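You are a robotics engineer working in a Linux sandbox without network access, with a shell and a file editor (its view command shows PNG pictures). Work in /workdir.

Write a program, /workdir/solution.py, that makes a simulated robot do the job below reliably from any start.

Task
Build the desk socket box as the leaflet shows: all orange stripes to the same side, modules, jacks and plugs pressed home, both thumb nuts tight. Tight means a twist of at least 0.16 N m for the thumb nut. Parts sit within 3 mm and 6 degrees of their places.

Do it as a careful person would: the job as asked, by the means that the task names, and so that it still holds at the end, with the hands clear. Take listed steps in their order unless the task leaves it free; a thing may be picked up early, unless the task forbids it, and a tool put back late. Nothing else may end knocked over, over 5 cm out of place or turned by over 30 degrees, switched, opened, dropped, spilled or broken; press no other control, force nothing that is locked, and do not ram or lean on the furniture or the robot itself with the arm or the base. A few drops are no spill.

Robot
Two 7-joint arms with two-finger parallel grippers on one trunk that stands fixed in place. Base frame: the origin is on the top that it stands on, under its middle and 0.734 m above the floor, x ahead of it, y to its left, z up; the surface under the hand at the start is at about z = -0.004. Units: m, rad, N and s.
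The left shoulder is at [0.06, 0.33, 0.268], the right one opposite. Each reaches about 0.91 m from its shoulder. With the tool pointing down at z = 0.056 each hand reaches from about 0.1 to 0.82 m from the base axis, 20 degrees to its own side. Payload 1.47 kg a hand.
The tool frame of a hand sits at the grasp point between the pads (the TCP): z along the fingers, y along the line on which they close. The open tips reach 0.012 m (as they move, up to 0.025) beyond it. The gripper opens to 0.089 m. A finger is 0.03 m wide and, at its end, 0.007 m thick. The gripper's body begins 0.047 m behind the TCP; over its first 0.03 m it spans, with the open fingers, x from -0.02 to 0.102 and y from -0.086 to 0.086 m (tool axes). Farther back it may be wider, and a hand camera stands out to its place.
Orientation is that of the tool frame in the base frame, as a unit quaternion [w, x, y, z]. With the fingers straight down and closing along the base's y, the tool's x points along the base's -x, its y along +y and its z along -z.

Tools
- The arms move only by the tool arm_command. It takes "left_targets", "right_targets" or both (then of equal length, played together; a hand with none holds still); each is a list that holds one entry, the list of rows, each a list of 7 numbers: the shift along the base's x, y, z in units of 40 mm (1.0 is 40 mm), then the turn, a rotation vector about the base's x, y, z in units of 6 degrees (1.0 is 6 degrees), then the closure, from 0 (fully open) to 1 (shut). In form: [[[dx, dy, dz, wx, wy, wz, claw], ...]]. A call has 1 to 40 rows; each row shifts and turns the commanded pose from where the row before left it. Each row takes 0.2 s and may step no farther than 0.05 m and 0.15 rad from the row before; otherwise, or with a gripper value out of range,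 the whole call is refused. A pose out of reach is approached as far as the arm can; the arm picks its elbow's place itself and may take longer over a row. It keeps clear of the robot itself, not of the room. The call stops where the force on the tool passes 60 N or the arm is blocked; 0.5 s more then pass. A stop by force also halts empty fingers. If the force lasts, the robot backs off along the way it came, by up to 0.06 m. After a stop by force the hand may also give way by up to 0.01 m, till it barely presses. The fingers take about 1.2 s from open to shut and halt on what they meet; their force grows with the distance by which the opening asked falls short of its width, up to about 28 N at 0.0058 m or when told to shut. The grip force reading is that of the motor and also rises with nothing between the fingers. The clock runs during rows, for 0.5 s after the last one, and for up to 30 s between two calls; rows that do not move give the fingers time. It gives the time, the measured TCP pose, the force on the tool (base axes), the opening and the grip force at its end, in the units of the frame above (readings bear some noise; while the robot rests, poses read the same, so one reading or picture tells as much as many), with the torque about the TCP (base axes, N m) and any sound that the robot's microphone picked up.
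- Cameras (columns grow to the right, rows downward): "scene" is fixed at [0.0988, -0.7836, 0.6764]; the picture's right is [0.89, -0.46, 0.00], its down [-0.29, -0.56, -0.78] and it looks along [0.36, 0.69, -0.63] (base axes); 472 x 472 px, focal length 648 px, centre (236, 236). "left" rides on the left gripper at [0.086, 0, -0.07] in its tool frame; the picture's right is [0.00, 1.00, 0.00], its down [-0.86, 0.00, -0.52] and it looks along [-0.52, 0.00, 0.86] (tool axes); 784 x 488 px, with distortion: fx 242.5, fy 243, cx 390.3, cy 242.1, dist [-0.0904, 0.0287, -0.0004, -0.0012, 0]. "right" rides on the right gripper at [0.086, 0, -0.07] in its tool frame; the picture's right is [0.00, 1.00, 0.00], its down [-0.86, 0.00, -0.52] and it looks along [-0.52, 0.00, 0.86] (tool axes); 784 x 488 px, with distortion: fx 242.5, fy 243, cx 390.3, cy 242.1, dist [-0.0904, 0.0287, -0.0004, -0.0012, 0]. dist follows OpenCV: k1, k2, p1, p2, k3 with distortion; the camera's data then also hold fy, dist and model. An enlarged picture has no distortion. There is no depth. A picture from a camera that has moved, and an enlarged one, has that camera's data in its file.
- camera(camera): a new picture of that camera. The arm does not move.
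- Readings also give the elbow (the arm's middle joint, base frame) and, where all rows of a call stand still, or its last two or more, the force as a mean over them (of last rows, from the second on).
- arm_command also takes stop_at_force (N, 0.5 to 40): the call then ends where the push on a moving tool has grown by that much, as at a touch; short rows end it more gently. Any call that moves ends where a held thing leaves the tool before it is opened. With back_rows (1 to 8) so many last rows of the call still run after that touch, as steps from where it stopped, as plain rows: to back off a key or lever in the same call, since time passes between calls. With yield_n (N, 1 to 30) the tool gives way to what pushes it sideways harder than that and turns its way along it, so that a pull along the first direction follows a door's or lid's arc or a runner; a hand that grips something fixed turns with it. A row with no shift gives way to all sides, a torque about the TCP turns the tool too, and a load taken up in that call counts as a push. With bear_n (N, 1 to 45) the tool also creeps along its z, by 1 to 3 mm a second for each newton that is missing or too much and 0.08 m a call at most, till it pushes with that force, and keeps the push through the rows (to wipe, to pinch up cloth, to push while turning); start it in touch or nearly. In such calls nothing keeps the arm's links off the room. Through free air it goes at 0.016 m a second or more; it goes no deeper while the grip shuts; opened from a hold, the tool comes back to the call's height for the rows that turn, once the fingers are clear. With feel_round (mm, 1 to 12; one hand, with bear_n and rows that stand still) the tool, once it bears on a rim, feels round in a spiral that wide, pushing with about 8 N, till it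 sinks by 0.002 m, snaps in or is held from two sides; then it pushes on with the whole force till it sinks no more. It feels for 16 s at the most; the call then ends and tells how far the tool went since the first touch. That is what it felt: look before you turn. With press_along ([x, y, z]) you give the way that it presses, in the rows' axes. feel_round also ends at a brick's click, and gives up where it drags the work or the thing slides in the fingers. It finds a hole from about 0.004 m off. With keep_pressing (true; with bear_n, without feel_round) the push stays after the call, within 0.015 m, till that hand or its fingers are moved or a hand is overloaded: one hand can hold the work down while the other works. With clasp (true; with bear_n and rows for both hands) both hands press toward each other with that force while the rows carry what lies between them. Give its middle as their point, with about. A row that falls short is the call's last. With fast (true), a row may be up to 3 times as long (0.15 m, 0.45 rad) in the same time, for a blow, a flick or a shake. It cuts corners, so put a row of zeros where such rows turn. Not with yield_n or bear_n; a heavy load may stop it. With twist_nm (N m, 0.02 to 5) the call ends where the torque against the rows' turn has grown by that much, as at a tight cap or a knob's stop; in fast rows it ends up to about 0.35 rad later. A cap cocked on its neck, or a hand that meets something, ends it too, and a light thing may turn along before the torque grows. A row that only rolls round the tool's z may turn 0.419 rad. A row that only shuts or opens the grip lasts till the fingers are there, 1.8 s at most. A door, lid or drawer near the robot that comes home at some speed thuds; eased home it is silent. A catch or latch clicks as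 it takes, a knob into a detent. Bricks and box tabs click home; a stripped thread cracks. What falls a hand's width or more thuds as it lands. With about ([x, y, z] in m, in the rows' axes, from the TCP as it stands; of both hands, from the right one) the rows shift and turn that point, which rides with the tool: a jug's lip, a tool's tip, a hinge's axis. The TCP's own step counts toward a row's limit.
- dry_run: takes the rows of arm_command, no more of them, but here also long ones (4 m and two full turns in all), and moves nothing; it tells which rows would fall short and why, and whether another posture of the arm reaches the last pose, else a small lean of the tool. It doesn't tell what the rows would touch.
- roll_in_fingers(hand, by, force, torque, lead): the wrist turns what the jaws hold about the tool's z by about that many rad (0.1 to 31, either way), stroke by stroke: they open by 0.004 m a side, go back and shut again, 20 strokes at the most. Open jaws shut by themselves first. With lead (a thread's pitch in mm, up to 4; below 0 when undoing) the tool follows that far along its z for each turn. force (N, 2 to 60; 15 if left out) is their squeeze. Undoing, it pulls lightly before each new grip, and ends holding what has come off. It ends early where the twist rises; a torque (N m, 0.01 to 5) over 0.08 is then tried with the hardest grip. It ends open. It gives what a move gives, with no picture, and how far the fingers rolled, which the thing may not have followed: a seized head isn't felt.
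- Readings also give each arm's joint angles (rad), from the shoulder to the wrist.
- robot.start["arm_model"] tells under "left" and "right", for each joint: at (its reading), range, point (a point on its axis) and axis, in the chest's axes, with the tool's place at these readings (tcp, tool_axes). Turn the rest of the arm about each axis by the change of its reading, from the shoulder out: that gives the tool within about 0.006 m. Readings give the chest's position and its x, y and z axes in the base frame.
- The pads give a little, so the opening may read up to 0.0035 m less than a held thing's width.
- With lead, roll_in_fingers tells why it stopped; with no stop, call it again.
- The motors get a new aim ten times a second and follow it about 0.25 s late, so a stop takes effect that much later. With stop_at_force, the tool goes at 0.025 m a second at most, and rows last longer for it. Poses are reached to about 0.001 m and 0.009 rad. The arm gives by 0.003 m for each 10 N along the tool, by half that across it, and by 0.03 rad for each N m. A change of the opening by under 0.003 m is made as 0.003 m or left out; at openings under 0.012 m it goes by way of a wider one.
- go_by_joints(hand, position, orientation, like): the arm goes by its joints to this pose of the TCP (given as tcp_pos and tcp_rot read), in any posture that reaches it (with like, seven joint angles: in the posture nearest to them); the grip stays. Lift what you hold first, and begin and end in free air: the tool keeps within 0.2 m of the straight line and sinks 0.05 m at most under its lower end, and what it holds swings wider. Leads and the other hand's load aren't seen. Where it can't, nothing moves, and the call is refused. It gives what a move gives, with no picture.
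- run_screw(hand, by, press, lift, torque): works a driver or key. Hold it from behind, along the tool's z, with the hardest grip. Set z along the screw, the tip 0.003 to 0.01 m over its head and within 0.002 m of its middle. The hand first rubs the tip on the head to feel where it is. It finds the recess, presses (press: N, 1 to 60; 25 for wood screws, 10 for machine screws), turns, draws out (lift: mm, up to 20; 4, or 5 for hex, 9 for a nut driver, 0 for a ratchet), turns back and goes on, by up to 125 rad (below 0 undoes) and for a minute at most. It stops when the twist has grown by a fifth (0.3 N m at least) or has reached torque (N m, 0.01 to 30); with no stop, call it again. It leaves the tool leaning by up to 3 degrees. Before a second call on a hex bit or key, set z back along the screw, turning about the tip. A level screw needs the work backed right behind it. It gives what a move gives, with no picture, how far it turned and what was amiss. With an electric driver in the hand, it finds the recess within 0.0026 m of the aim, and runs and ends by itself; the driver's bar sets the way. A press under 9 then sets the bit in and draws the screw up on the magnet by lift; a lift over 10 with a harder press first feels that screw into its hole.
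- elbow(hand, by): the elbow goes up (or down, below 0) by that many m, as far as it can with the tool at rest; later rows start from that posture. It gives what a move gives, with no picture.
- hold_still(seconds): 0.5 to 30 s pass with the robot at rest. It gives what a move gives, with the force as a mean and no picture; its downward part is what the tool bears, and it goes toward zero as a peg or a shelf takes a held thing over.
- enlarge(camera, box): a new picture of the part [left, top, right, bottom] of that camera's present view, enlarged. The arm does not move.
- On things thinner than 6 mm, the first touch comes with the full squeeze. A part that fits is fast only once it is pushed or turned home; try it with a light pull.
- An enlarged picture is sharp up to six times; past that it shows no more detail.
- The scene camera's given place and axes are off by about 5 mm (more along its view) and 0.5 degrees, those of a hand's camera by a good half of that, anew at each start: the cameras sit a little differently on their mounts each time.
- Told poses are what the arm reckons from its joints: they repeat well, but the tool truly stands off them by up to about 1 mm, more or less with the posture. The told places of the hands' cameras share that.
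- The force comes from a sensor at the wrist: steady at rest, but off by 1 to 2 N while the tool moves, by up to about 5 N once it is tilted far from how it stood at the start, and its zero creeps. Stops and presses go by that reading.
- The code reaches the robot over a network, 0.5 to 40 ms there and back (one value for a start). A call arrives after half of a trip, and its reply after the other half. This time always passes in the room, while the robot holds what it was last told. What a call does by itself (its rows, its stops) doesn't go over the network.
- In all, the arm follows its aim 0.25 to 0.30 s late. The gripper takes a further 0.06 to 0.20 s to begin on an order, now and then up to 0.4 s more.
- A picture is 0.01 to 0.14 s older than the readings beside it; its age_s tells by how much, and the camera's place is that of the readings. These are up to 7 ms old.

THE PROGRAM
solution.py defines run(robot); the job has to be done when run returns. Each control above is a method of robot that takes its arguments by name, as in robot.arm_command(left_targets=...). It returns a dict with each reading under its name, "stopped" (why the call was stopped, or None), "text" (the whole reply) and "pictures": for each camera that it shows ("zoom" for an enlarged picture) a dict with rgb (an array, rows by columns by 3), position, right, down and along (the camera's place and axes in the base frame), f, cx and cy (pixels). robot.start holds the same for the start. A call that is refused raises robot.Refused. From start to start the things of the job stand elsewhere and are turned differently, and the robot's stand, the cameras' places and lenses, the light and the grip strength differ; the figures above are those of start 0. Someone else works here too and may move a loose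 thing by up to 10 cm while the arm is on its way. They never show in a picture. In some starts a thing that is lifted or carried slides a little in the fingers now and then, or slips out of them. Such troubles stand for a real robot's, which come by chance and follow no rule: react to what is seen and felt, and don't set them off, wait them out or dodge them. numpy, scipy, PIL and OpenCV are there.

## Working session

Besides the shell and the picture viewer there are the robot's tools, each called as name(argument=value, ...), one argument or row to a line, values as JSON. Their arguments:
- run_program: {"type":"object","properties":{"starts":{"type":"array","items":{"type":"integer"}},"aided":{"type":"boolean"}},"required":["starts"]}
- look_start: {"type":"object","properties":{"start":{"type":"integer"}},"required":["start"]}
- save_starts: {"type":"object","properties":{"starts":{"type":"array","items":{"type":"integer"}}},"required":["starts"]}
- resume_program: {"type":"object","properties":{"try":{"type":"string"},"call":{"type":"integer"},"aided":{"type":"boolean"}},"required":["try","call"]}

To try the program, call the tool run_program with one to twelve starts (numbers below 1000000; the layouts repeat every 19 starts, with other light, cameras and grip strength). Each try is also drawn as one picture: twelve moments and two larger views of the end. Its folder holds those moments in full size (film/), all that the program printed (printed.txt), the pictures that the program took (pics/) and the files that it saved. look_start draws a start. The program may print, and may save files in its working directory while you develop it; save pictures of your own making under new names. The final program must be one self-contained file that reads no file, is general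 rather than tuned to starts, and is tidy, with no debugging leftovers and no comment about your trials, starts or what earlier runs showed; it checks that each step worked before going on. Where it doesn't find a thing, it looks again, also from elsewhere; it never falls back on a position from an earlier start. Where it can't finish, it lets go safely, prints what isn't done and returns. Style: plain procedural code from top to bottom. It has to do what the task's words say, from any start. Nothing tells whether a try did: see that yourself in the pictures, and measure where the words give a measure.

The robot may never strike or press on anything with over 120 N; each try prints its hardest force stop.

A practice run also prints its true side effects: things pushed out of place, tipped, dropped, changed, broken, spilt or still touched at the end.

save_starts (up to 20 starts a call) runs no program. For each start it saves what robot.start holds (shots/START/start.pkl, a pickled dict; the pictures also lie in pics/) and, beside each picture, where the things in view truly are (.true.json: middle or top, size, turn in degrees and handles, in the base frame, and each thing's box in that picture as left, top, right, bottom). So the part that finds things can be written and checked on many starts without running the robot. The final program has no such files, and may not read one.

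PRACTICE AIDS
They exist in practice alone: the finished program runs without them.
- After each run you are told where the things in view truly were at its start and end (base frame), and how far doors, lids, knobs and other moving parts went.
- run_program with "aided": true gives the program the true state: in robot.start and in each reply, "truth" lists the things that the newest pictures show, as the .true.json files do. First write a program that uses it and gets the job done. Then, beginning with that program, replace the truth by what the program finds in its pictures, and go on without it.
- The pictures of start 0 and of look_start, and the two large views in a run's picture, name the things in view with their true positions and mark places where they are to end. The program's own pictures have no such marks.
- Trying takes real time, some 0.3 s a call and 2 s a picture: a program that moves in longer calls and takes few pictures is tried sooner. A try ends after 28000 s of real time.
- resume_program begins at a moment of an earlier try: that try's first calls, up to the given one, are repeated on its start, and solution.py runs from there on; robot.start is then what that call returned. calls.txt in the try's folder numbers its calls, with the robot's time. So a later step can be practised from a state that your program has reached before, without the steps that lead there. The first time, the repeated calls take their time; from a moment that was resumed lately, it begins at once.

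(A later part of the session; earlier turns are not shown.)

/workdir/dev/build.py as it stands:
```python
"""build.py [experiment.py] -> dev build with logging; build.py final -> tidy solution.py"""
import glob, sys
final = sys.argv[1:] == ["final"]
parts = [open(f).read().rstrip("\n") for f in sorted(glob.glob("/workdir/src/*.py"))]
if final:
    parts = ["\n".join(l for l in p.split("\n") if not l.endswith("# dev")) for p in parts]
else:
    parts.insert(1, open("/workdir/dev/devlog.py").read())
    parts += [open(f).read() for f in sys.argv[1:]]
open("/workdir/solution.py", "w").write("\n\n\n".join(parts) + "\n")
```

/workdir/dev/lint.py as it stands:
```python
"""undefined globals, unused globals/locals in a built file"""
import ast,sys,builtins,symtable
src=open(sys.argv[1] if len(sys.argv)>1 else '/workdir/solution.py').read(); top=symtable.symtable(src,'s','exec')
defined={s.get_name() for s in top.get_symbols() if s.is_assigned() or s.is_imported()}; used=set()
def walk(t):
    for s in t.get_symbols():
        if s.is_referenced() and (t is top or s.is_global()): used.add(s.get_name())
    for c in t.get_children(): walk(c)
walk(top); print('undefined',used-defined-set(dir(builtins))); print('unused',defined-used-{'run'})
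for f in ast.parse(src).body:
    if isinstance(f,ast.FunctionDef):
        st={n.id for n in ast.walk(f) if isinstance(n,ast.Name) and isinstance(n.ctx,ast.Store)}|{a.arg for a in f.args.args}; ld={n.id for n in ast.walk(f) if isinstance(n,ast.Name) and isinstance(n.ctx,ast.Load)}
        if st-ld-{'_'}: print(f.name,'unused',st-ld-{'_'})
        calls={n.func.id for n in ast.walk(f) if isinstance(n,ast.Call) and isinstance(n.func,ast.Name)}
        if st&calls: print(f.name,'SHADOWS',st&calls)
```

run_program(
  starts=[122,123,124,125,126,127,128,130],
  aided=true,
)

```text
start 122: the program ran to its end; ended at 3249 s after 1732 calls; force stops 0; side effects: none; picture: runs/047_start122/film.png
truly, at the start (base frame, m): socket housing middle [0.305, -0.117, 0.025], turned -79.0 degrees; end cap middle [0.237, -0.334, 0.018], turned 51.0 degrees; end cap middle [0.642, -0.427, 0.018], turned 9.0 degrees; switch module middle [0.238, 0.125, 0.015], turned -78.0 degrees; socket module middle [0.463, 0.16, 0.014], turned -100.0 degrees; socket module middle [0.185, 0.235, 0.014], turned 28.0 degrees; charging module middle [0.457, 0.306, 0.014], turned -62.0 degrees; data module middle [0.347, 0.348, 0.014], turned -148.0 degrees; phone module middle [0.134, 0.05, 0.014], turned 7.0 degrees; network jack middle [0.415, -0.013, 0.006], turned 133.0 degrees; network jack middle [0.343, 0.102, 0.006], turned -54.0 degrees; network jack middle [0.315, 0.201, 0.006], turned 0.0 degrees; network jack middle [0.402, -0.215, 0.006], turned 144.0 degrees; tablet charger middle [0.339, -0.43, 0.011], turned 175.0 degrees; power adaptor middle [0.403, -0.567, 0.013], turned 80.0 degrees; stick light middle [0.493, -0.488, 0.036], turned -80.0 degrees
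truly, at the end (base frame, m): socket housing middle [0.301, -0.119, 0.025], turned -80.0 degrees; end cap middle [0.271, 0.045, 0.024], turned 100.0 degrees; end cap middle [0.33, -0.283, 0.024], turned -79.0 degrees; switch module middle [0.279, -0.001, 0.037], turned -80.0 degrees; socket module middle [0.288, -0.048, 0.036], turned -80.0 degrees; socket module middle [0.296, -0.095, 0.036], turned -80.0 degrees; charging module middle [0.305, -0.142, 0.036], turned -80.0 degrees; data module middle [0.313, -0.19, 0.036], turned -80.0 degrees; phone module middle [0.322, -0.237, 0.036], turned -80.0 degrees; network jack middle [0.313, -0.179, 0.049], turned -80.0 degrees; network jack middle [0.317, -0.2, 0.049], turned 101.0 degrees; network jack middle [0.322, -0.226, 0.049], turned -80.0 degrees; network jack middle [0.326, -0.247, 0.049], turned 100.0 degrees; tablet charger middle [0.29, -0.047, 0.063], turned -80.0 degrees; power adaptor middle [0.298, -0.095, 0.067], turned -80.0 degrees; stick light middle [0.313, -0.141, 0.066], turned -79.0 degrees
The socket box is built.

start 123: the program ran to its end; ended at 4999 s after 2304 calls; force stops 0; side effects: none; picture: runs/047_start123/film.png
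truly, at the start (base frame, m): socket housing middle [0.279, -0.079, 0.02], turned -89.0 degrees; end cap middle [0.237, -0.359, 0.013], turned -140.0 degrees; end cap middle [0.278, -0.549, 0.013], turned -165.0 degrees; switch module middle [0.413, 0.166, 0.01], turned 99.0 degrees; socket module middle [0.331, 0.191, 0.009], turned 152.0 degrees; socket module middle [0.429, 0.063, 0.009], turned 7.0 degrees; charging module middle [0.442, 0.272, 0.009], turned 20.0 degrees; data module middle [0.293, 0.319, 0.009], turned -82.0 degrees; phone module middle [0.186, 0.116, 0.009], turned -154.0 degrees; network jack middle [0.152, -0.113, 0.001], turned 166.0 degrees; network jack middle [0.416, 0.342, 0.001], turned 119.0 degrees; network jack middle [0.519, -0.359, 0.001], turned -73.0 degrees; network jack middle [0.36, 0.033, 0.001], turned -21.0 degrees; tablet charger middle [0.089, -0.124, 0.006], turned 25.0 degrees; power adaptor middle [0.381, -0.066, 0.008], turned -139.0 degrees; stick light middle [0.403, -0.433, 0.031], turned -99.0 degrees
truly, at the end (base frame, m): socket housing middle [0.385, 0.148, 0.02], turned -80.0 degrees; end cap middle [0.413, -0.016, 0.019], turned -81.0 degrees; switch module middle [0.365, 0.266, 0.032], turned -80.0 degrees; socket module middle [0.373, 0.219, 0.031], turned -80.0 degrees; socket module middle [0.381, 0.171, 0.031], turned -80.0 degrees; charging module middle [0.389, 0.124, 0.031], turned -80.0 degrees; data module middle [0.397, 0.077, 0.031], turned -80.0 degrees; phone module middle [0.405, 0.03, 0.031], turned -80.0 degrees; network jack middle [0.397, 0.088, 0.044], turned 100.0 degrees; network jack middle [0.401, 0.067, 0.044], turned 99.0 degrees; network jack middle [0.405, 0.04, 0.044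], turned -80.0 degrees; network jack middle [0.409, 0.02, 0.044], turned 100.0 degrees; tablet charger middle [0.089, -0.124, 0.006], turned 25.0 degrees; power adaptor middle [0.481, -0.06, 0.008], turned -177.0 degrees; stick light middle [0.403, -0.433, 0.031], turned -99.0 degrees; thumb nut middle [0.358, 0.304, 0.047], turned 68.0 degrees
Not done: thumb nut, thumb nut, charger, adaptor, stick light

start 124: the program ran to its end; ended at 3043 s after 1598 calls; force stops 0; side effects: none; picture: runs/047_start124/film.png
truly, at the start (base frame, m): socket housing middle [0.34, -0.217, 0.022], turned 89.0 degrees; end cap middle [0.146, -0.431, 0.015], turned -150.0 degrees; end cap middle [0.234, -0.655, 0.015], turned -157.0 degrees; switch module middle [0.251, 0.021, 0.013], turned -13.0 degrees; socket module middle [0.49, 0.211, 0.011], turned -114.0 degrees; socket module middle [0.437, 0.106, 0.011], turned -69.0 degrees; charging module middle [0.368, 0.121, 0.011], turned -88.0 degrees; data module middle [0.444, 0.003, 0.011], turned -108.0 degrees; network jack middle [0.258, -0.232, 0.003], turned -33.0 degrees; network jack middle [0.424, -0.27, 0.003], turned 40.0 degrees; network jack middle [0.572, -0.482, 0.003], turned -158.0 degrees; network jack middle [0.466, -0.317, 0.003], turned 84.0 degrees; tablet charger middle [0.353, -0.536, 0.008], turned 77.0 degrees; power adaptor middle [0.423, -0.654, 0.01], turned 102.0 degrees; stick light middle [0.439, -0.569, 0.034], turned -92.0 degrees; thumb nut middle [0.22, -0.296, 0.002], turned 166.0 degrees
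truly, at the end (base frame, m): socket housing middle [0.339, -0.21, 0.022], turned 87.0 degrees; end cap middle [0.329, -0.376, 0.021], turned -95.0 degrees; end cap middle [0.348, -0.044, 0.021], turned 87.0 degrees; switch module middle [0.332, -0.33, 0.035], turned 87.0 degrees; socket module middle [0.335, -0.282, 0.033], turned 87.0 degrees; socket module middle [0.338, -0.234, 0.033], turned 87.0 degrees; charging module middle [0.34, -0.186, 0.033], turned 87.0 degrees; data module middle [0.343, -0.138, 0.033], turned 87.0 degrees; phone module middle [0.345, -0.09, 0.033], turned 87.0 degrees; network jack middle [0.34, -0.148, 0.046], turned 87.0 degrees; network jack middle [0.341, -0.127, 0.046], turned -93.0 degrees; network jack middle [0.343, -0.1, 0.046], turned -93.0 degrees; network jack middle [0.344, -0.079, 0.046], turned 87.0 degrees; tablet charger middle [0.333, -0.282, 0.061], turned -93.0 degrees; power adaptor middle [0.336, -0.233, 0.065], turned -93.0 degrees; stick light middle [0.332, -0.185, 0.063], turned -93.0 degrees
The socket box is built.

start 125: the program ran to its end; ended at 2829 s after 1221 calls; force stops 0; side effects: none; picture: runs/047_start125/film.png
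truly, at the start (base frame, m): socket housing middle [0.305, -0.181, 0.025], turned 94.0 degrees; end cap middle [0.376, -0.133, 0.018], turned 1.0 degrees; end cap middle [0.272, -0.535, 0.018], turned 85.0 degrees; switch module middle [0.326, 0.067, 0.016], turned 94.0 degrees; socket module middle [0.096, 0.032, 0.014], turned 12.0 degrees; socket module middle [0.514, 0.348, 0.014], turned -153.0 degrees; charging module middle [0.502, 0.228, 0.014], turned 86.0 degrees; data module middle [0.405, 0.077, 0.014], turned -135.0 degrees; phone module middle [0.085, 0.173, 0.014], turned -81.0 degrees; network jack middle [0.437, -0.157, 0.006], turned 30.0 degrees; network jack middle [0.166, -0.13, 0.006], turned -105.0 degrees; network jack middle [0.184, 0.06, 0.006], turned 77.0 degrees; network jack middle [0.178, -0.294, 0.006], turned -119.0 degrees; tablet charger middle [0.319, -0.454, 0.011], turned -89.0 degrees; power adaptor middle [0.408, -0.239, 0.013], turned 32.0 degrees; stick light middle [0.439, -0.534, 0.037], turned -85.0 degrees
truly, at the end (base frame, m): socket housing middle [0.304, -0.181, 0.025], turned 99.0 degrees; end cap middle [0.384, -0.104, 0.018], turned 1.0 degrees; end cap middle [0.272, -0.535, 0.018], turned 85.0 degrees; switch module middle [0.323, -0.299, 0.038], turned 99.0 degrees; socket module middle [0.315, -0.252, 0.036], turned 99.0 degrees; socket module middle [0.307, -0.204, 0.036], turned 99.0 degrees; charging module middle [0.3, -0.157, 0.036], turned 99.0 degrees; data module middle [0.292, -0.11, 0.036], turned 99.0 degrees; phone module middle [0.284, -0.062, 0.036], turned 99.0 degrees; network jack middle [0.292, -0.12, 0.049], turned 99.0 degrees; network jack middle [0.288, -0.1, 0.049], turned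 99.0 degrees; network jack middle [0.284, -0.073, 0.049], turned -81.0 degrees; network jack middle [0.03, -0.054, 0.006], turned 27.0 degrees; tablet charger middle [0.319, -0.454, 0.011], turned -89.0 degrees; power adaptor middle [0.408, -0.239, 0.013], turned 32.0 degrees; stick light middle [0.439, -0.534, 0.037], turned -85.0 degrees
Not done: red jack, end cap, end cap, thumb nut, thumb nut, charger, adaptor, stick light

start 126: the program ran to its end; ended at 4440 s after 1377 calls; force stops 1, the hardest at 60 N; side effects: none; picture: runs/047_start126/film.png
truly, at the start (base frame, m): socket housing middle [0.285, -0.006, 0.025], turned -73.0 degrees; end cap middle [0.351, -0.249, 0.018], turned 34.0 degrees; end cap middle [0.385, -0.374, 0.018], turned -139.0 degrees; switch module middle [0.411, 0.367, 0.016], turned 142.0 degrees; socket module middle [0.167, 0.517, 0.014], turned 53.0 degrees; socket module middle [0.187, 0.262, 0.014], turned -63.0 degrees; charging module middle [0.103, -0.022, 0.014], turned 158.0 degrees; data module middle [0.333, 0.356, 0.014], turned 39.0 degrees; phone module middle [0.397, 0.489, 0.014], turned -167.0 degrees; network jack middle [0.139, 0.147, 0.007], turned 124.0 degrees; network jack middle [0.347, 0.144, 0.007], turned 8.0 degrees; network jack middle [0.187, -0.082, 0.007], turned -86.0 degrees; network jack middle [0.266, 0.219, 0.007], turned -101.0 degrees; tablet charger middle [0.178, 0.013, 0.011], turned 97.0 degrees; power adaptor middle [0.482, -0.193, 0.013], turned -179.0 degrees; stick light middle [0.467, -0.333, 0.037], turned -75.0 degrees
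truly, at the end (base frame, m): socket housing middle [0.289, -0.005, 0.025], turned -78.0 degrees; end cap middle [0.351, -0.249, 0.018], turned 34.0 degrees; end cap middle [0.385, -0.374, 0.018], turned -139.0 degrees; switch module middle [0.263, 0.112, 0.038], turned -78.0 degrees; socket module middle [0.273, 0.066, 0.037], turned -78.0 degrees; socket module middle [0.294, -0.028, 0.036], turned -78.0 degrees; charging module middle [0.304, -0.075, 0.036], turned -78.0 degrees; data module middle [0.314, -0.122, 0.036], turned -78.0 degrees; phone module middle [0.498, -0.433, 0.014], turned -20.0 degrees; network jack middle [0.139, 0.147, 0.007], turned 124.0 degrees; network jack middle [0.347, 0.144, 0.007], turned 8.0 degrees; network jack middle [0.187, -0.082, 0.007], turned -86.0 degrees; network jack middle [0.302, 0.242, 0.007], turned -137.0 degrees; tablet charger middle [0.178, 0.013, 0.011], turned 97.0 degrees; power adaptor middle [0.482, -0.193, 0.013], turned -179.0 degrees; stick light middle [0.467, -0.333, 0.037], turned -75.0 degrees
Not done: phone module, yellow jack, green jack, purple jack, red jack, end cap, end cap, thumb nut, thumb nut, charger, adaptor, stick light

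start 127: the program ran to its end; ended at 1280 s after 577 calls; force stops 0; side effects: none; picture: runs/047_start127/film.png
truly, at the start (base frame, m): socket housing middle [0.321, -0.001, 0.023], turned -85.0 degrees; end cap middle [0.306, -0.243, 0.016], turned 166.0 degrees; end cap middle [0.44, -0.457, 0.016], turned -90.0 degrees; switch module middle [0.128, 0.108, 0.014], turned -37.0 degrees; socket module middle [0.429, 0.35, 0.012], turned -137.0 degrees; socket module middle [0.248, 0.317, 0.012], turned 53.0 degrees; charging module middle [0.567, 0.342, 0.012], turned 116.0 degrees; data module middle [0.33, 0.389, 0.012], turned 171.0 degrees; phone module middle [0.246, 0.468, 0.012], turned 158.0 degrees; network jack middle [0.215, 0.246, 0.004], turned -69.0 degrees; network jack middle [0.315, 0.285, 0.004], turned -165.0 degrees; network jack middle [0.166, 0.031, 0.004], turned -133.0 degrees; network jack middle [0.36, 0.24, 0.004], turned -70.0 degrees; tablet charger middle [0.101, -0.141, 0.009], turned 42.0 degrees; power adaptor middle [0.402, -0.122, 0.014], turned -24.0 degrees; stick light middle [0.464, -0.36, 0.035], turned -80.0 degrees
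truly, at the end (base frame, m): socket housing middle [0.305, 0.0, 0.023], turned -91.0 degrees; end cap middle [0.348, -0.298, 0.016], turned 15.0 degrees; end cap middle [0.44, -0.457, 0.016], turned -90.0 degrees; switch module middle [0.307, 0.12, 0.036], turned -91.0 degrees; socket module middle [0.306, 0.072, 0.034], turned -91.0 degrees; socket module middle [0.306, 0.024, 0.034], turned -91.0 degrees; charging module middle [0.305, -0.024, 0.034], turned -91.0 degrees; data module middle [0.304, -0.066, 0.051], turned -8.0 degrees; phone module middle [0.303, -0.119, 0.034], turned -91.0 degrees; network jack middle [0.215, 0.246, 0.004], turned -69.0 degrees; network jack middle [0.315, 0.285, 0.004], turned -165.0 degrees; network jack middle [0.166, 0.031, 0.004], turned -133.0 degrees; network jack middle [0.36, 0.24, 0.004], turned -70.0 degrees; tablet charger middle [0.101, -0.141, 0.009], turned 42.0 degrees; power adaptor middle [0.403, -0.119, 0.011], turned -21.0 degrees; stick light middle [0.464, -0.36, 0.035], turned -80.0 degrees
Not done: data module, yellow jack, green jack, purple jack, red jack, end cap, end cap, thumb nut, thumb nut, charger, adaptor, stick light

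start 128: the program ran to its end; ended at 1337 s after 541 calls; force stops 0; side effects: none; picture: runs/047_start128/film.png
truly, at the start (base frame, m): socket housing middle [0.191, -0.153, 0.02], turned -99.0 degrees; end cap middle [0.303, -0.307, 0.013], turned 89.0 degrees; end cap middle [0.407, -0.622, 0.013], turned 129.0 degrees; switch module middle [0.583, 0.144, 0.011], turned 30.0 degrees; socket module middle [0.207, 0.122, 0.009], turned -176.0 degrees; socket module middle [0.305, 0.307, 0.009], turned 123.0 degrees; charging module middle [0.342, 0.054, 0.009], turned 104.0 degrees; data module middle [0.447, 0.062, 0.009], turned 132.0 degrees; phone module middle [0.321, 0.173, 0.009], turned 130.0 degrees; network jack middle [0.338, -0.19, 0.002], turned -89.0 degrees; network jack middle [0.452, 0.187, 0.002], turned -174.0 degrees; network jack middle [0.41, -0.184, 0.002], turned -153.0 degrees; network jack middle [0.342, -0.143, 0.002], turned -92.0 degrees; tablet charger middle [0.208, -0.467, 0.006], turned -111.0 degrees; power adaptor middle [0.288, -0.452, 0.008], turned 95.0 degrees; stick light middle [0.405, -0.523, 0.032], turned -83.0 degrees
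truly, at the end (base frame, m): socket housing middle [0.267, -0.013, 0.02], turned -88.0 degrees; end cap middle [0.303, -0.307, 0.013], turned 89.0 degrees; end cap middle [0.407, -0.622, 0.013], turned 129.0 degrees; switch module middle [0.262, 0.111, 0.048], turned -171.0 degrees; socket module middle [0.264, 0.059, 0.032], turned -88.0 degrees; socket module middle [0.266, 0.011, 0.032], turned -88.0 degrees; charging module middle [0.267, -0.037, 0.032], turned -88.0 degrees; data module middle [0.269, -0.085, 0.032], turned -88.0 degrees; phone module middle [0.271, -0.133, 0.032], turned -88.0 degrees; network jack middle [0.377, -0.253, 0.002], turned -94.0 degrees; network jack middle [0.452, 0.187, 0.002], turned -174.0 degrees; network jack middle [0.41, -0.184, 0.002], turned -153.0 degrees; network jack middle [0.342, -0.143, 0.002], turned -92.0 degrees; tablet charger middle [0.208, -0.467, 0.006], turned -111.0 degrees; power adaptor middle [0.288, -0.452, 0.008], turned 95.0 degrees; stick light middle [0.405, -0.523, 0.032], turned -83.0 degrees
Not done: switch module, yellow jack, green jack, purple jack, red jack, end cap, end cap, thumb nut, thumb nut, charger, adaptor, stick light

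start 130: the program ran to its end; ended at 2964 s after 1499 calls; force stops 0; side effects: none; picture: runs/047_start130/film.png
truly, at the start (base frame, m): socket housing middle [0.315, -0.078, 0.026], turned -75.0 degrees; end cap middle [0.399, -0.468, 0.019], turned -53.0 degrees; end cap middle [0.368, -0.372, 0.019], turned -30.0 degrees; switch module middle [0.391, 0.407, 0.017], turned -44.0 degrees; socket module middle [0.484, 0.208, 0.015], turned 82.0 degrees; socket module middle [0.105, -0.073, 0.015], turned -143.0 degrees; charging module middle [0.394, 0.075, 0.015], turned -64.0 degrees; data module middle [0.159, 0.138, 0.015], turned 69.0 degrees; phone module middle [0.176, -0.017, 0.015], turned -16.0 degrees; network jack middle [0.14, -0.254, 0.007], turned -47.0 degrees; network jack middle [0.237, 0.241, 0.007], turned 162.0 degrees; network jack middle [0.422, -0.151, 0.007], turned 165.0 degrees; network jack middle [0.349, 0.245, 0.007], turned -24.0 degrees; tablet charger middle [0.175, -0.139, 0.012], turned 102.0 degrees; power adaptor middle [0.304, -0.555, 0.014], turned 71.0 degrees; stick light middle [0.493, -0.405, 0.038], turned -77.0 degrees
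truly, at the end (base frame, m): socket housing middle [0.311, -0.08, 0.026], turned -76.0 degrees; end cap middle [0.351, -0.242, 0.025], turned -76.0 degrees; end cap middle [0.271, 0.082, 0.025], turned 104.0 degrees; switch module middle [0.282, 0.036, 0.039], turned -76.0 degrees; socket module middle [0.293, -0.01, 0.037], turned -76.0 degrees; socket module middle [0.305, -0.057, 0.037], turned -76.0 degrees; charging module middle [0.316, -0.103, 0.037], turned -76.0 degrees; data module middle [0.328, -0.15, 0.037], turned -76.0 degrees; phone module middle [0.34, -0.197, 0.037], turned -76.0 degrees; network jack middle [0.327, -0.139, 0.05], turned 104.0 degrees; network jack middle [0.332, -0.16, 0.05], turned -76.0 degrees; network jack middle [0.339, -0.186, 0.05], turned -76.0 degrees; network jack middle [0.344, -0.206, 0.05], turned 104.0 degrees; tablet charger middle [0.295, -0.01, 0.065], turned -76.0 degrees; power adaptor middle [0.307, -0.056, 0.07], turned -76.0 degrees; stick light middle [0.324, -0.101, 0.067], turned -76.0 degrees
The socket box is built.
```

```bash
cd /workdir; ls; diff -r src src_046 && echo same; wc -l src/*; ls runs | tail -30
```

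```text
dev
pics
runs
shots
solution.py
src
src_037
src_042
src_043
src_046
start0
v
same
    16 src/00_head.py
    63 src/10_geometry.py
   125 src/20_build.py
   130 src/25_parts.py
   191 src/30_fit.py
    67 src/40_arm.py
   147 src/45_clear.py
   191 src/50_motion.py
   129 src/55_look.py
   384 src/60_find.py
   134 src/62_fallen.py
   174 src/70_plan.py
   284 src/80_handle.py
   124 src/85_nuts.py
   126 src/87_room.py
   147 src/90_job.py
  2432 total
044_start98
044_start99
045_start103
045_start104
045_start105
045_start106
045_start107
045_start108
045_start109
045_start110
046_start111
046_start112
046_start113
046_start114
046_start115
046_start116
046_start117
046_start118
046_start119
046_start120
046_start121
046_start129
047_start122
047_start123
047_start124
047_start125
047_start126
047_start127
047_start128
047_start130
```

```bash
cd /workdir; for s in 123 126; do echo "== $s"; grep -E "SETBACK|perched|housing \[|DROP|Not done|not done" runs/047_start$s/log.txt | cut -c1-200 | head -70; tail -5 runs/047_start$s/printed.txt | cut -c1-300; done
```

```text
== 123
  28.0 housing [278.74  -78.997  -7.78 ] [ -0.327   0.272 -88.749] 0.8858
  31.2 housing [278.842 -79.301  -7.869] [ -0.275   0.184 -88.755] 0.8845
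  79.6 housing [ 300.012 -100.889   -7.176] [ -0.122  -0.076 -83.319] 0.888
  83.2 housing [ 300.123 -100.798   -7.373] [ -0.112  -0.085 -83.322] 0.8923
 175.6 SETBACK DROPPED white socket module 
 178.7 housing [299.983 -98.542  -7.187] [  0.078   0.032 -82.951] 0.8224
 182.2 housing [299.793 -98.635  -7.057] [  0.093   0.023 -82.953] 0.8131
 419.1   perched white socket module 0.7601 [-68.118  -3.824  59.489] [-0.407  0.41   0.816]
 585.5 SETBACK DROPPED charging module 
 587.8 housing [ 299.358 -100.568   -6.744] [ -0.151  -0.048 -83.277] 0.8493
 593.7 housing [299.225 -99.98   -7.065] [ -0.146  -0.082 -83.317] 0.8701
 817.0   perched charging module 0.6339 [26.504  2.749 59.93 ] [-0.429 -0.437  0.791]
1177.2 SETBACK DROPPED green jack 
1179.7 housing [300.018 -98.031  -7.279] [  0.126   0.226 -83.058] 0.9074
1185.7 housing [299.802 -98.237  -7.437] [  0.117   0.2   -83.049] 0.9058
1222.1 SETBACK the thumb nut slipped out of the fingers 
1226.5 housing [300.465 -99.193  -7.35 ] [  0.153  -0.154 -83.306] 0.7804
1234.8 housing [300.518 -99.269  -6.937] [  0.125  -0.102 -83.356] 0.8034
1274.2 SETBACK found no way to carry the green jack 
1282.6 housing [299.648 -98.146  -7.206] [  0.19   -0.055 -83.225] 0.9137
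1288.7 housing [299.675 -98.537  -6.901] [  0.183  -0.086 -83.24 ] 0.908
1406.8 SETBACK DROPPED purple jack 
1409.4 housing [299.586 -98.355  -7.276] [  0.125  -0.02  -83.035] 0.797
1416.5 housing [299.6   -98.52   -7.375] [  0.087  -0.017 -83.051] 0.8025
1562.5   perched purple jack 0.4071 [107.506  12.254  65.583] [0.124 0.17  0.977]
1602.3   perched purple jack 0.5367 [106.039  10.214  66.447] [ 0.006 -0.     1.   ]
1602.3 SETBACK can't find the purple jack 
1613.0 housing [299.594 -98.852  -7.666] [ -0.221   0.134 -82.993] 0.8273
1613.0 housing [299.534 -98.905  -7.482] [ -0.215   0.143 -82.99 ] 0.8245
1744.5   perched purple jack 0.5138 [108.423   9.2    66.069] [ 0.179 -0.137  0.974]
1782.5   perched purple jack 0.0
1782.5 SETBACK can't find the purple jack 
1792.5 housing [300.479 -99.119  -7.876] [  0.275  -0.179 -82.994] 0.8663
1800.7 housing [300.135 -99.104  -7.733] [  0.274  -0.138 -83.001] 0.8662
1957.3   perched purple jack 0.5906 [104.271   9.017  68.023] [0.042 0.024 0.999]
1996.4   perched purple jack 0.3883 [106.845   7.812  66.856] [ 0.111 -0.141  0.984]
2206.2   perched purple jack 0.7425 [ 89.188 -12.987  63.617] [0.012 0.996 0.091]
2579.9 SETBACK DROPPED end cap 
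2582.8 housing [ 295.039 -100.202   -7.472] [  0.27   -0.22  -81.675] 0.8896
2590.1 housing [ 294.174 -100.346   -7.513] [ -0.017   0.265 -81.737] 0.8555
2610.0 SETBACK the end cap needs another grasp 
2617.5 housing [294.362 -99.895  -7.414] [  0.166   0.141 -81.648] 0.8845
2624.7 housing [ 294.402 -100.394   -7.326] [  0.221   0.05  -81.688] 0.8098
2735.4 SETBACK DROPPED thumb nut 
2738.7 housing [ 292.998 -102.892   -7.694] [ -0.069  -0.109 -82.131] 0.8192
2746.1 housing [ 292.985 -102.736   -7.698] [ -0.043  -0.052 -82.108] 0.8689
2866.0   perched thumb nut 0.2598 [-158.711    1.309   54.142] [0.004 0.061 0.998]
2909.9   perched thumb nut 0.7437 [-158.021    0.425   54.464] [ 0.02  -0.033  0.999]
2909.9 SETBACK the other thumb nut is nearer 
3153.8 SETBACK the fingers missed the nut 
3160.0 housing [ 298.955 -109.474   -7.891] [  0.088  -0.179 -82.24 ] 0.8393
3168.5 housing [ 298.937 -109.632   -7.617] [  0.133  -0.234 -82.271] 0.8528
3189.1 SETBACK the fingers missed the nut 
3194.5 housing [ 299.164 -109.72    -7.884] [  0.077  -0.267 -82.258] 0.848
3205.4 housing [ 299.184 -109.577   -7.679] [  0.098  -0.256 -82.257] 0.852
3227.7 SETBACK the fingers missed the nut 
3234.2 housing [ 299.079 -109.732   -7.584] [  0.094  -0.261 -82.263] 0.8473
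3234.2 housing [ 298.974 -109.66    -7.59 ] [  0.086  -0.268 -82.266] 0.8553
3268.9 SETBACK the fingers missed the nut 
3275.5 housing [ 298.766 -109.127   -7.668] [  0.114  -0.212 -82.299] 0.8487
3285.9 housing [ 298.779 -109.374   -7.574] [  0.024  -0.192 -82.288] 0.8808
3306.2 SETBACK the fingers missed the nut 
3313.3 housing [ 298.993 -108.752   -7.643] [  0.028  -0.161 -82.354] 0.8753
3321.8 housing [ 298.946 -108.895   -7.721] [  0.036  -0.183 -82.341] 0.873
3343.0 SETBACK the fingers missed the nut 
3350.0 housing [ 299.212 -108.888   -7.623] [  0.093  -0.275 -82.373] 0.852
3361.1 housing [ 299.349 -108.76    -7.595] [  0.257  -0.225 -82.353] 0.8398
3383.9 SETBACK the nut isn't on its stud 
3434.6   perched thumb nut 0.2433 [-160.361    2.548   48.779] [0.297 0.216 0.93 ]
3479.6   perched thumb nut 0.0
Not done: thumb nut, thumb nut, charger, adaptor, stick light
== 126
  27.4 housing [286.831  -5.918  -1.748] [  0.317  -0.249 -72.537] 0.9134
  32.1 housing [286.584  -6.668  -1.735] [  0.209  -0.347 -72.565] 0.9162
 210.7 SETBACK DROPPED white socket module 
 212.9 housing [284.472  -5.51   -1.058] [  0.252   0.045 -72.548] 0.8577
 216.5 housing [284.272  -5.277  -0.903] [  0.249   0.057 -72.531] 0.8608
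 426.5 SETBACK found no way to carry the white socket module 
 431.7 housing [283.975  -5.398  -1.147] [ -0.239   0.359 -72.471] 0.7878
 436.7 housing [284.649  -5.32   -1.579] [  0.204   0.099 -72.475] 0.8257
 690.2 SETBACK found no way to carry the white socket module 
 697.4 housing [284.558  -7.53   -1.438] [ -0.186  -0.084 -72.431] 0.7817
 702.0 housing [284.269  -7.438  -1.453] [ -0.184  -0.049 -72.466] 0.7781
1031.0   perched white socket module 0.9052 [-73.387   0.711  51.15 ] [-0.014  0.513  0.858]
1094.6 SETBACK DROPPED red socket module 
1097.2 housing [284.441  -4.896  -1.369] [  0.208   0.15  -72.438] 0.8346
1101.0 housing [284.702  -5.187  -1.418] [  0.173   0.109 -72.473] 0.823
1398.8   perched red socket module 0.8885 [-20.439  -4.213  59.997] [0.486 0.442 0.754]
1425.4 SETBACK the white socket module slipped out of the fingers 
1429.6 housing [283.839  -6.804  -1.112] [ -0.209   0.192 -72.634] 0.7953
1434.4 housing [283.418  -5.68   -1.604] [ -0.139   0.365 -72.61 ] 0.8561
1961.0 SETBACK the housing isn't where it was 
1982.3 housing [299.431 -52.686  -2.339] [  0.022   0.041 -72.472] 0.6732
1988.2 housing [299.293 -52.666  -2.524] [  0.03    0.09  -72.513] 0.6623
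2017.8 SETBACK the housing isn't where it was 
2039.0 housing [285.19   -5.32   -0.475] [  0.284  -0.073 -72.581] 0.7211
2044.8 housing [299.127 -50.823  -1.392] [  0.174  -0.038 -72.565] 0.7563
2050.3 housing [285.234  -5.551  -0.39 ] [  0.246  -0.037 -72.56 ] 0.7216
2056.2 housing [299.157 -50.647  -1.591] [  0.144  -0.041 -72.556] 0.7516
2056.2 SETBACK the housing isn't where it seemed to be 
2065.3 housing [299.139 -50.333  -1.546] [ -0.033   0.306 -72.492] 0.7552
2070.8 housing [285.177  -5.407  -0.337] [  0.231  -0.018 -72.591] 0.7229
2076.1 housing [299.425 -50.815  -1.472] [  0.148  -0.024 -72.556] 0.7539
2081.2 housing [285.015  -5.352  -0.327] [ -0.094   0.257 -72.519] 0.6851
2081.2 SETBACK the housing isn't where it seemed to be 
2088.8 housing [299.098 -50.433  -1.326] [ -0.285   0.406 -72.487] 0.7535
2094.2 housing [299.935 -50.695  -1.669] [  0.072  -0.074 -72.492] 0.6825
2125.1 SETBACK the right arm didn't arrive: stopped in row 1 (right hand): the force on the tool passed its limit at 60 N (the readings are from after the stop); the commanded pose is now the measured
2130.8 housing [299.187 -50.106  -2.186] [ -0.091   0.36  -72.496] 0.6937
2135.4 housing [299.321 -50.055  -1.952] [ -0.052   0.356 -72.519] 0.7039
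2159.2 SETBACK the white socket module isn't where it was 
2167.4 housing [300.763 -53.741  -2.366] [ -0.118  -0.115 -72.613] 0.7039
2173.9 housing [287.363  -6.916  -2.123] [  0.053  -0.413 -72.647] 0.7036
2180.7 housing [287.426  -6.141  -2.012] [  0.228  -0.44  -72.661] 0.7046
2389.5 housing [298.663 -50.107  -1.973] [  0.114   0.    -77.554] 0.7551
2394.4 housing [297.946 -50.07   -1.523] [ -0.032   0.078 -77.595] 0.6166
2688.9   perched white socket module 0.2757 [-113.642   15.049   71.842] [-0.741 -0.423  0.521]
2736.3   perched white socket module 0.2737 [-209.643    5.8     22.35 ] [ 0.016  0.315 -0.949]
2769.7 SETBACK the housing isn't where it was 
2792.6 housing [297.805 -52.455  -2.743] [ -0.085   0.116 -77.618] 0.649
2798.5 housing [297.673 -52.295  -2.149] [ -0.094   0.047 -77.551] 0.6333
2848.7 SETBACK the housing isn't where it was 
2867.1 housing [298.375 -50.205  -1.374] [  0.048  -0.014 -77.547] 0.6881
2872.4 housing [298.927 -50.141  -1.675] [  0.145  -0.122 -77.547] 0.6649
3116.0 SETBACK the housing isn't where it was 
3137.7 housing [287.652  -5.57   -1.327] [ -0.094  -0.165 -77.628] 0.6256
3144.9 housing [297.768 -53.116  -2.745] [ -0.196  -0.058 -77.566] 0.6832
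3150.8 housing [298.435 -52.531  -1.986] [ -0.106   0.056 -77.604] 0.6875
3177.6 SETBACK the white socket module isn't where it was 
3188.0 housing [287.61   -3.159  -0.727] [  0.15    0.158 -77.644] 0.7181
3194.1 housing [297.64  -49.996  -2.216] [  0.001   0.05  -77.637] 0.7719
3200.2 housing [286.884  -3.137  -1.233] [ -0.048   0.329 -77.643] 0.6891
3205.9 housing [297.802 -50.083  -2.09 ] [  0.022   0.043 -77.625] 0.7699
3205.9 SETBACK the housing isn't where it seemed to be 
3213.9 housing [286.991  -3.169  -1.646] [ -0.01    0.386 -77.657] 0.7438
3218.9 housing [286.75   -3.397  -1.705] [ -0.075   0.363 -77.644] 0.7423
3498.6   perched white socket module 0.9117 [-70.794   0.676  51.646] [-0.01   0.505  0.863]
3709.2 SETBACK the phone module didn't go in 
3726.0 housing [289.494  -3.726  -1.688] [  0.232  -0.098 -77.6  ] 0.6907
3732.7 housing [289.17   -3.543  -1.426] [  0.231  -0.114 -77.622] 0.7032
3897.8 SETBACK the phone module didn't go in 
3917.2 housing [288.469  -5.633  -1.738] [ -0.204  -0.18  -77.591] 0.7253
Not done: phone module, yellow jack, green jack, purple jack, red jack, end cap, end cap, thumb nut, thumb nut, charger, adaptor, stick light
```

```bash
cd /workdir; python3 dev/build.py final; python3 dev/lint.py; wc solution.py; grep -nE "truth|# dev|open\(|imwrite|DROP" solution.py | head; cp solution.py final_046.py
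```

```text
undefined set()
unused {'on_stud', 'jack_shape'}
  2404  17052 125713 solution.py
```

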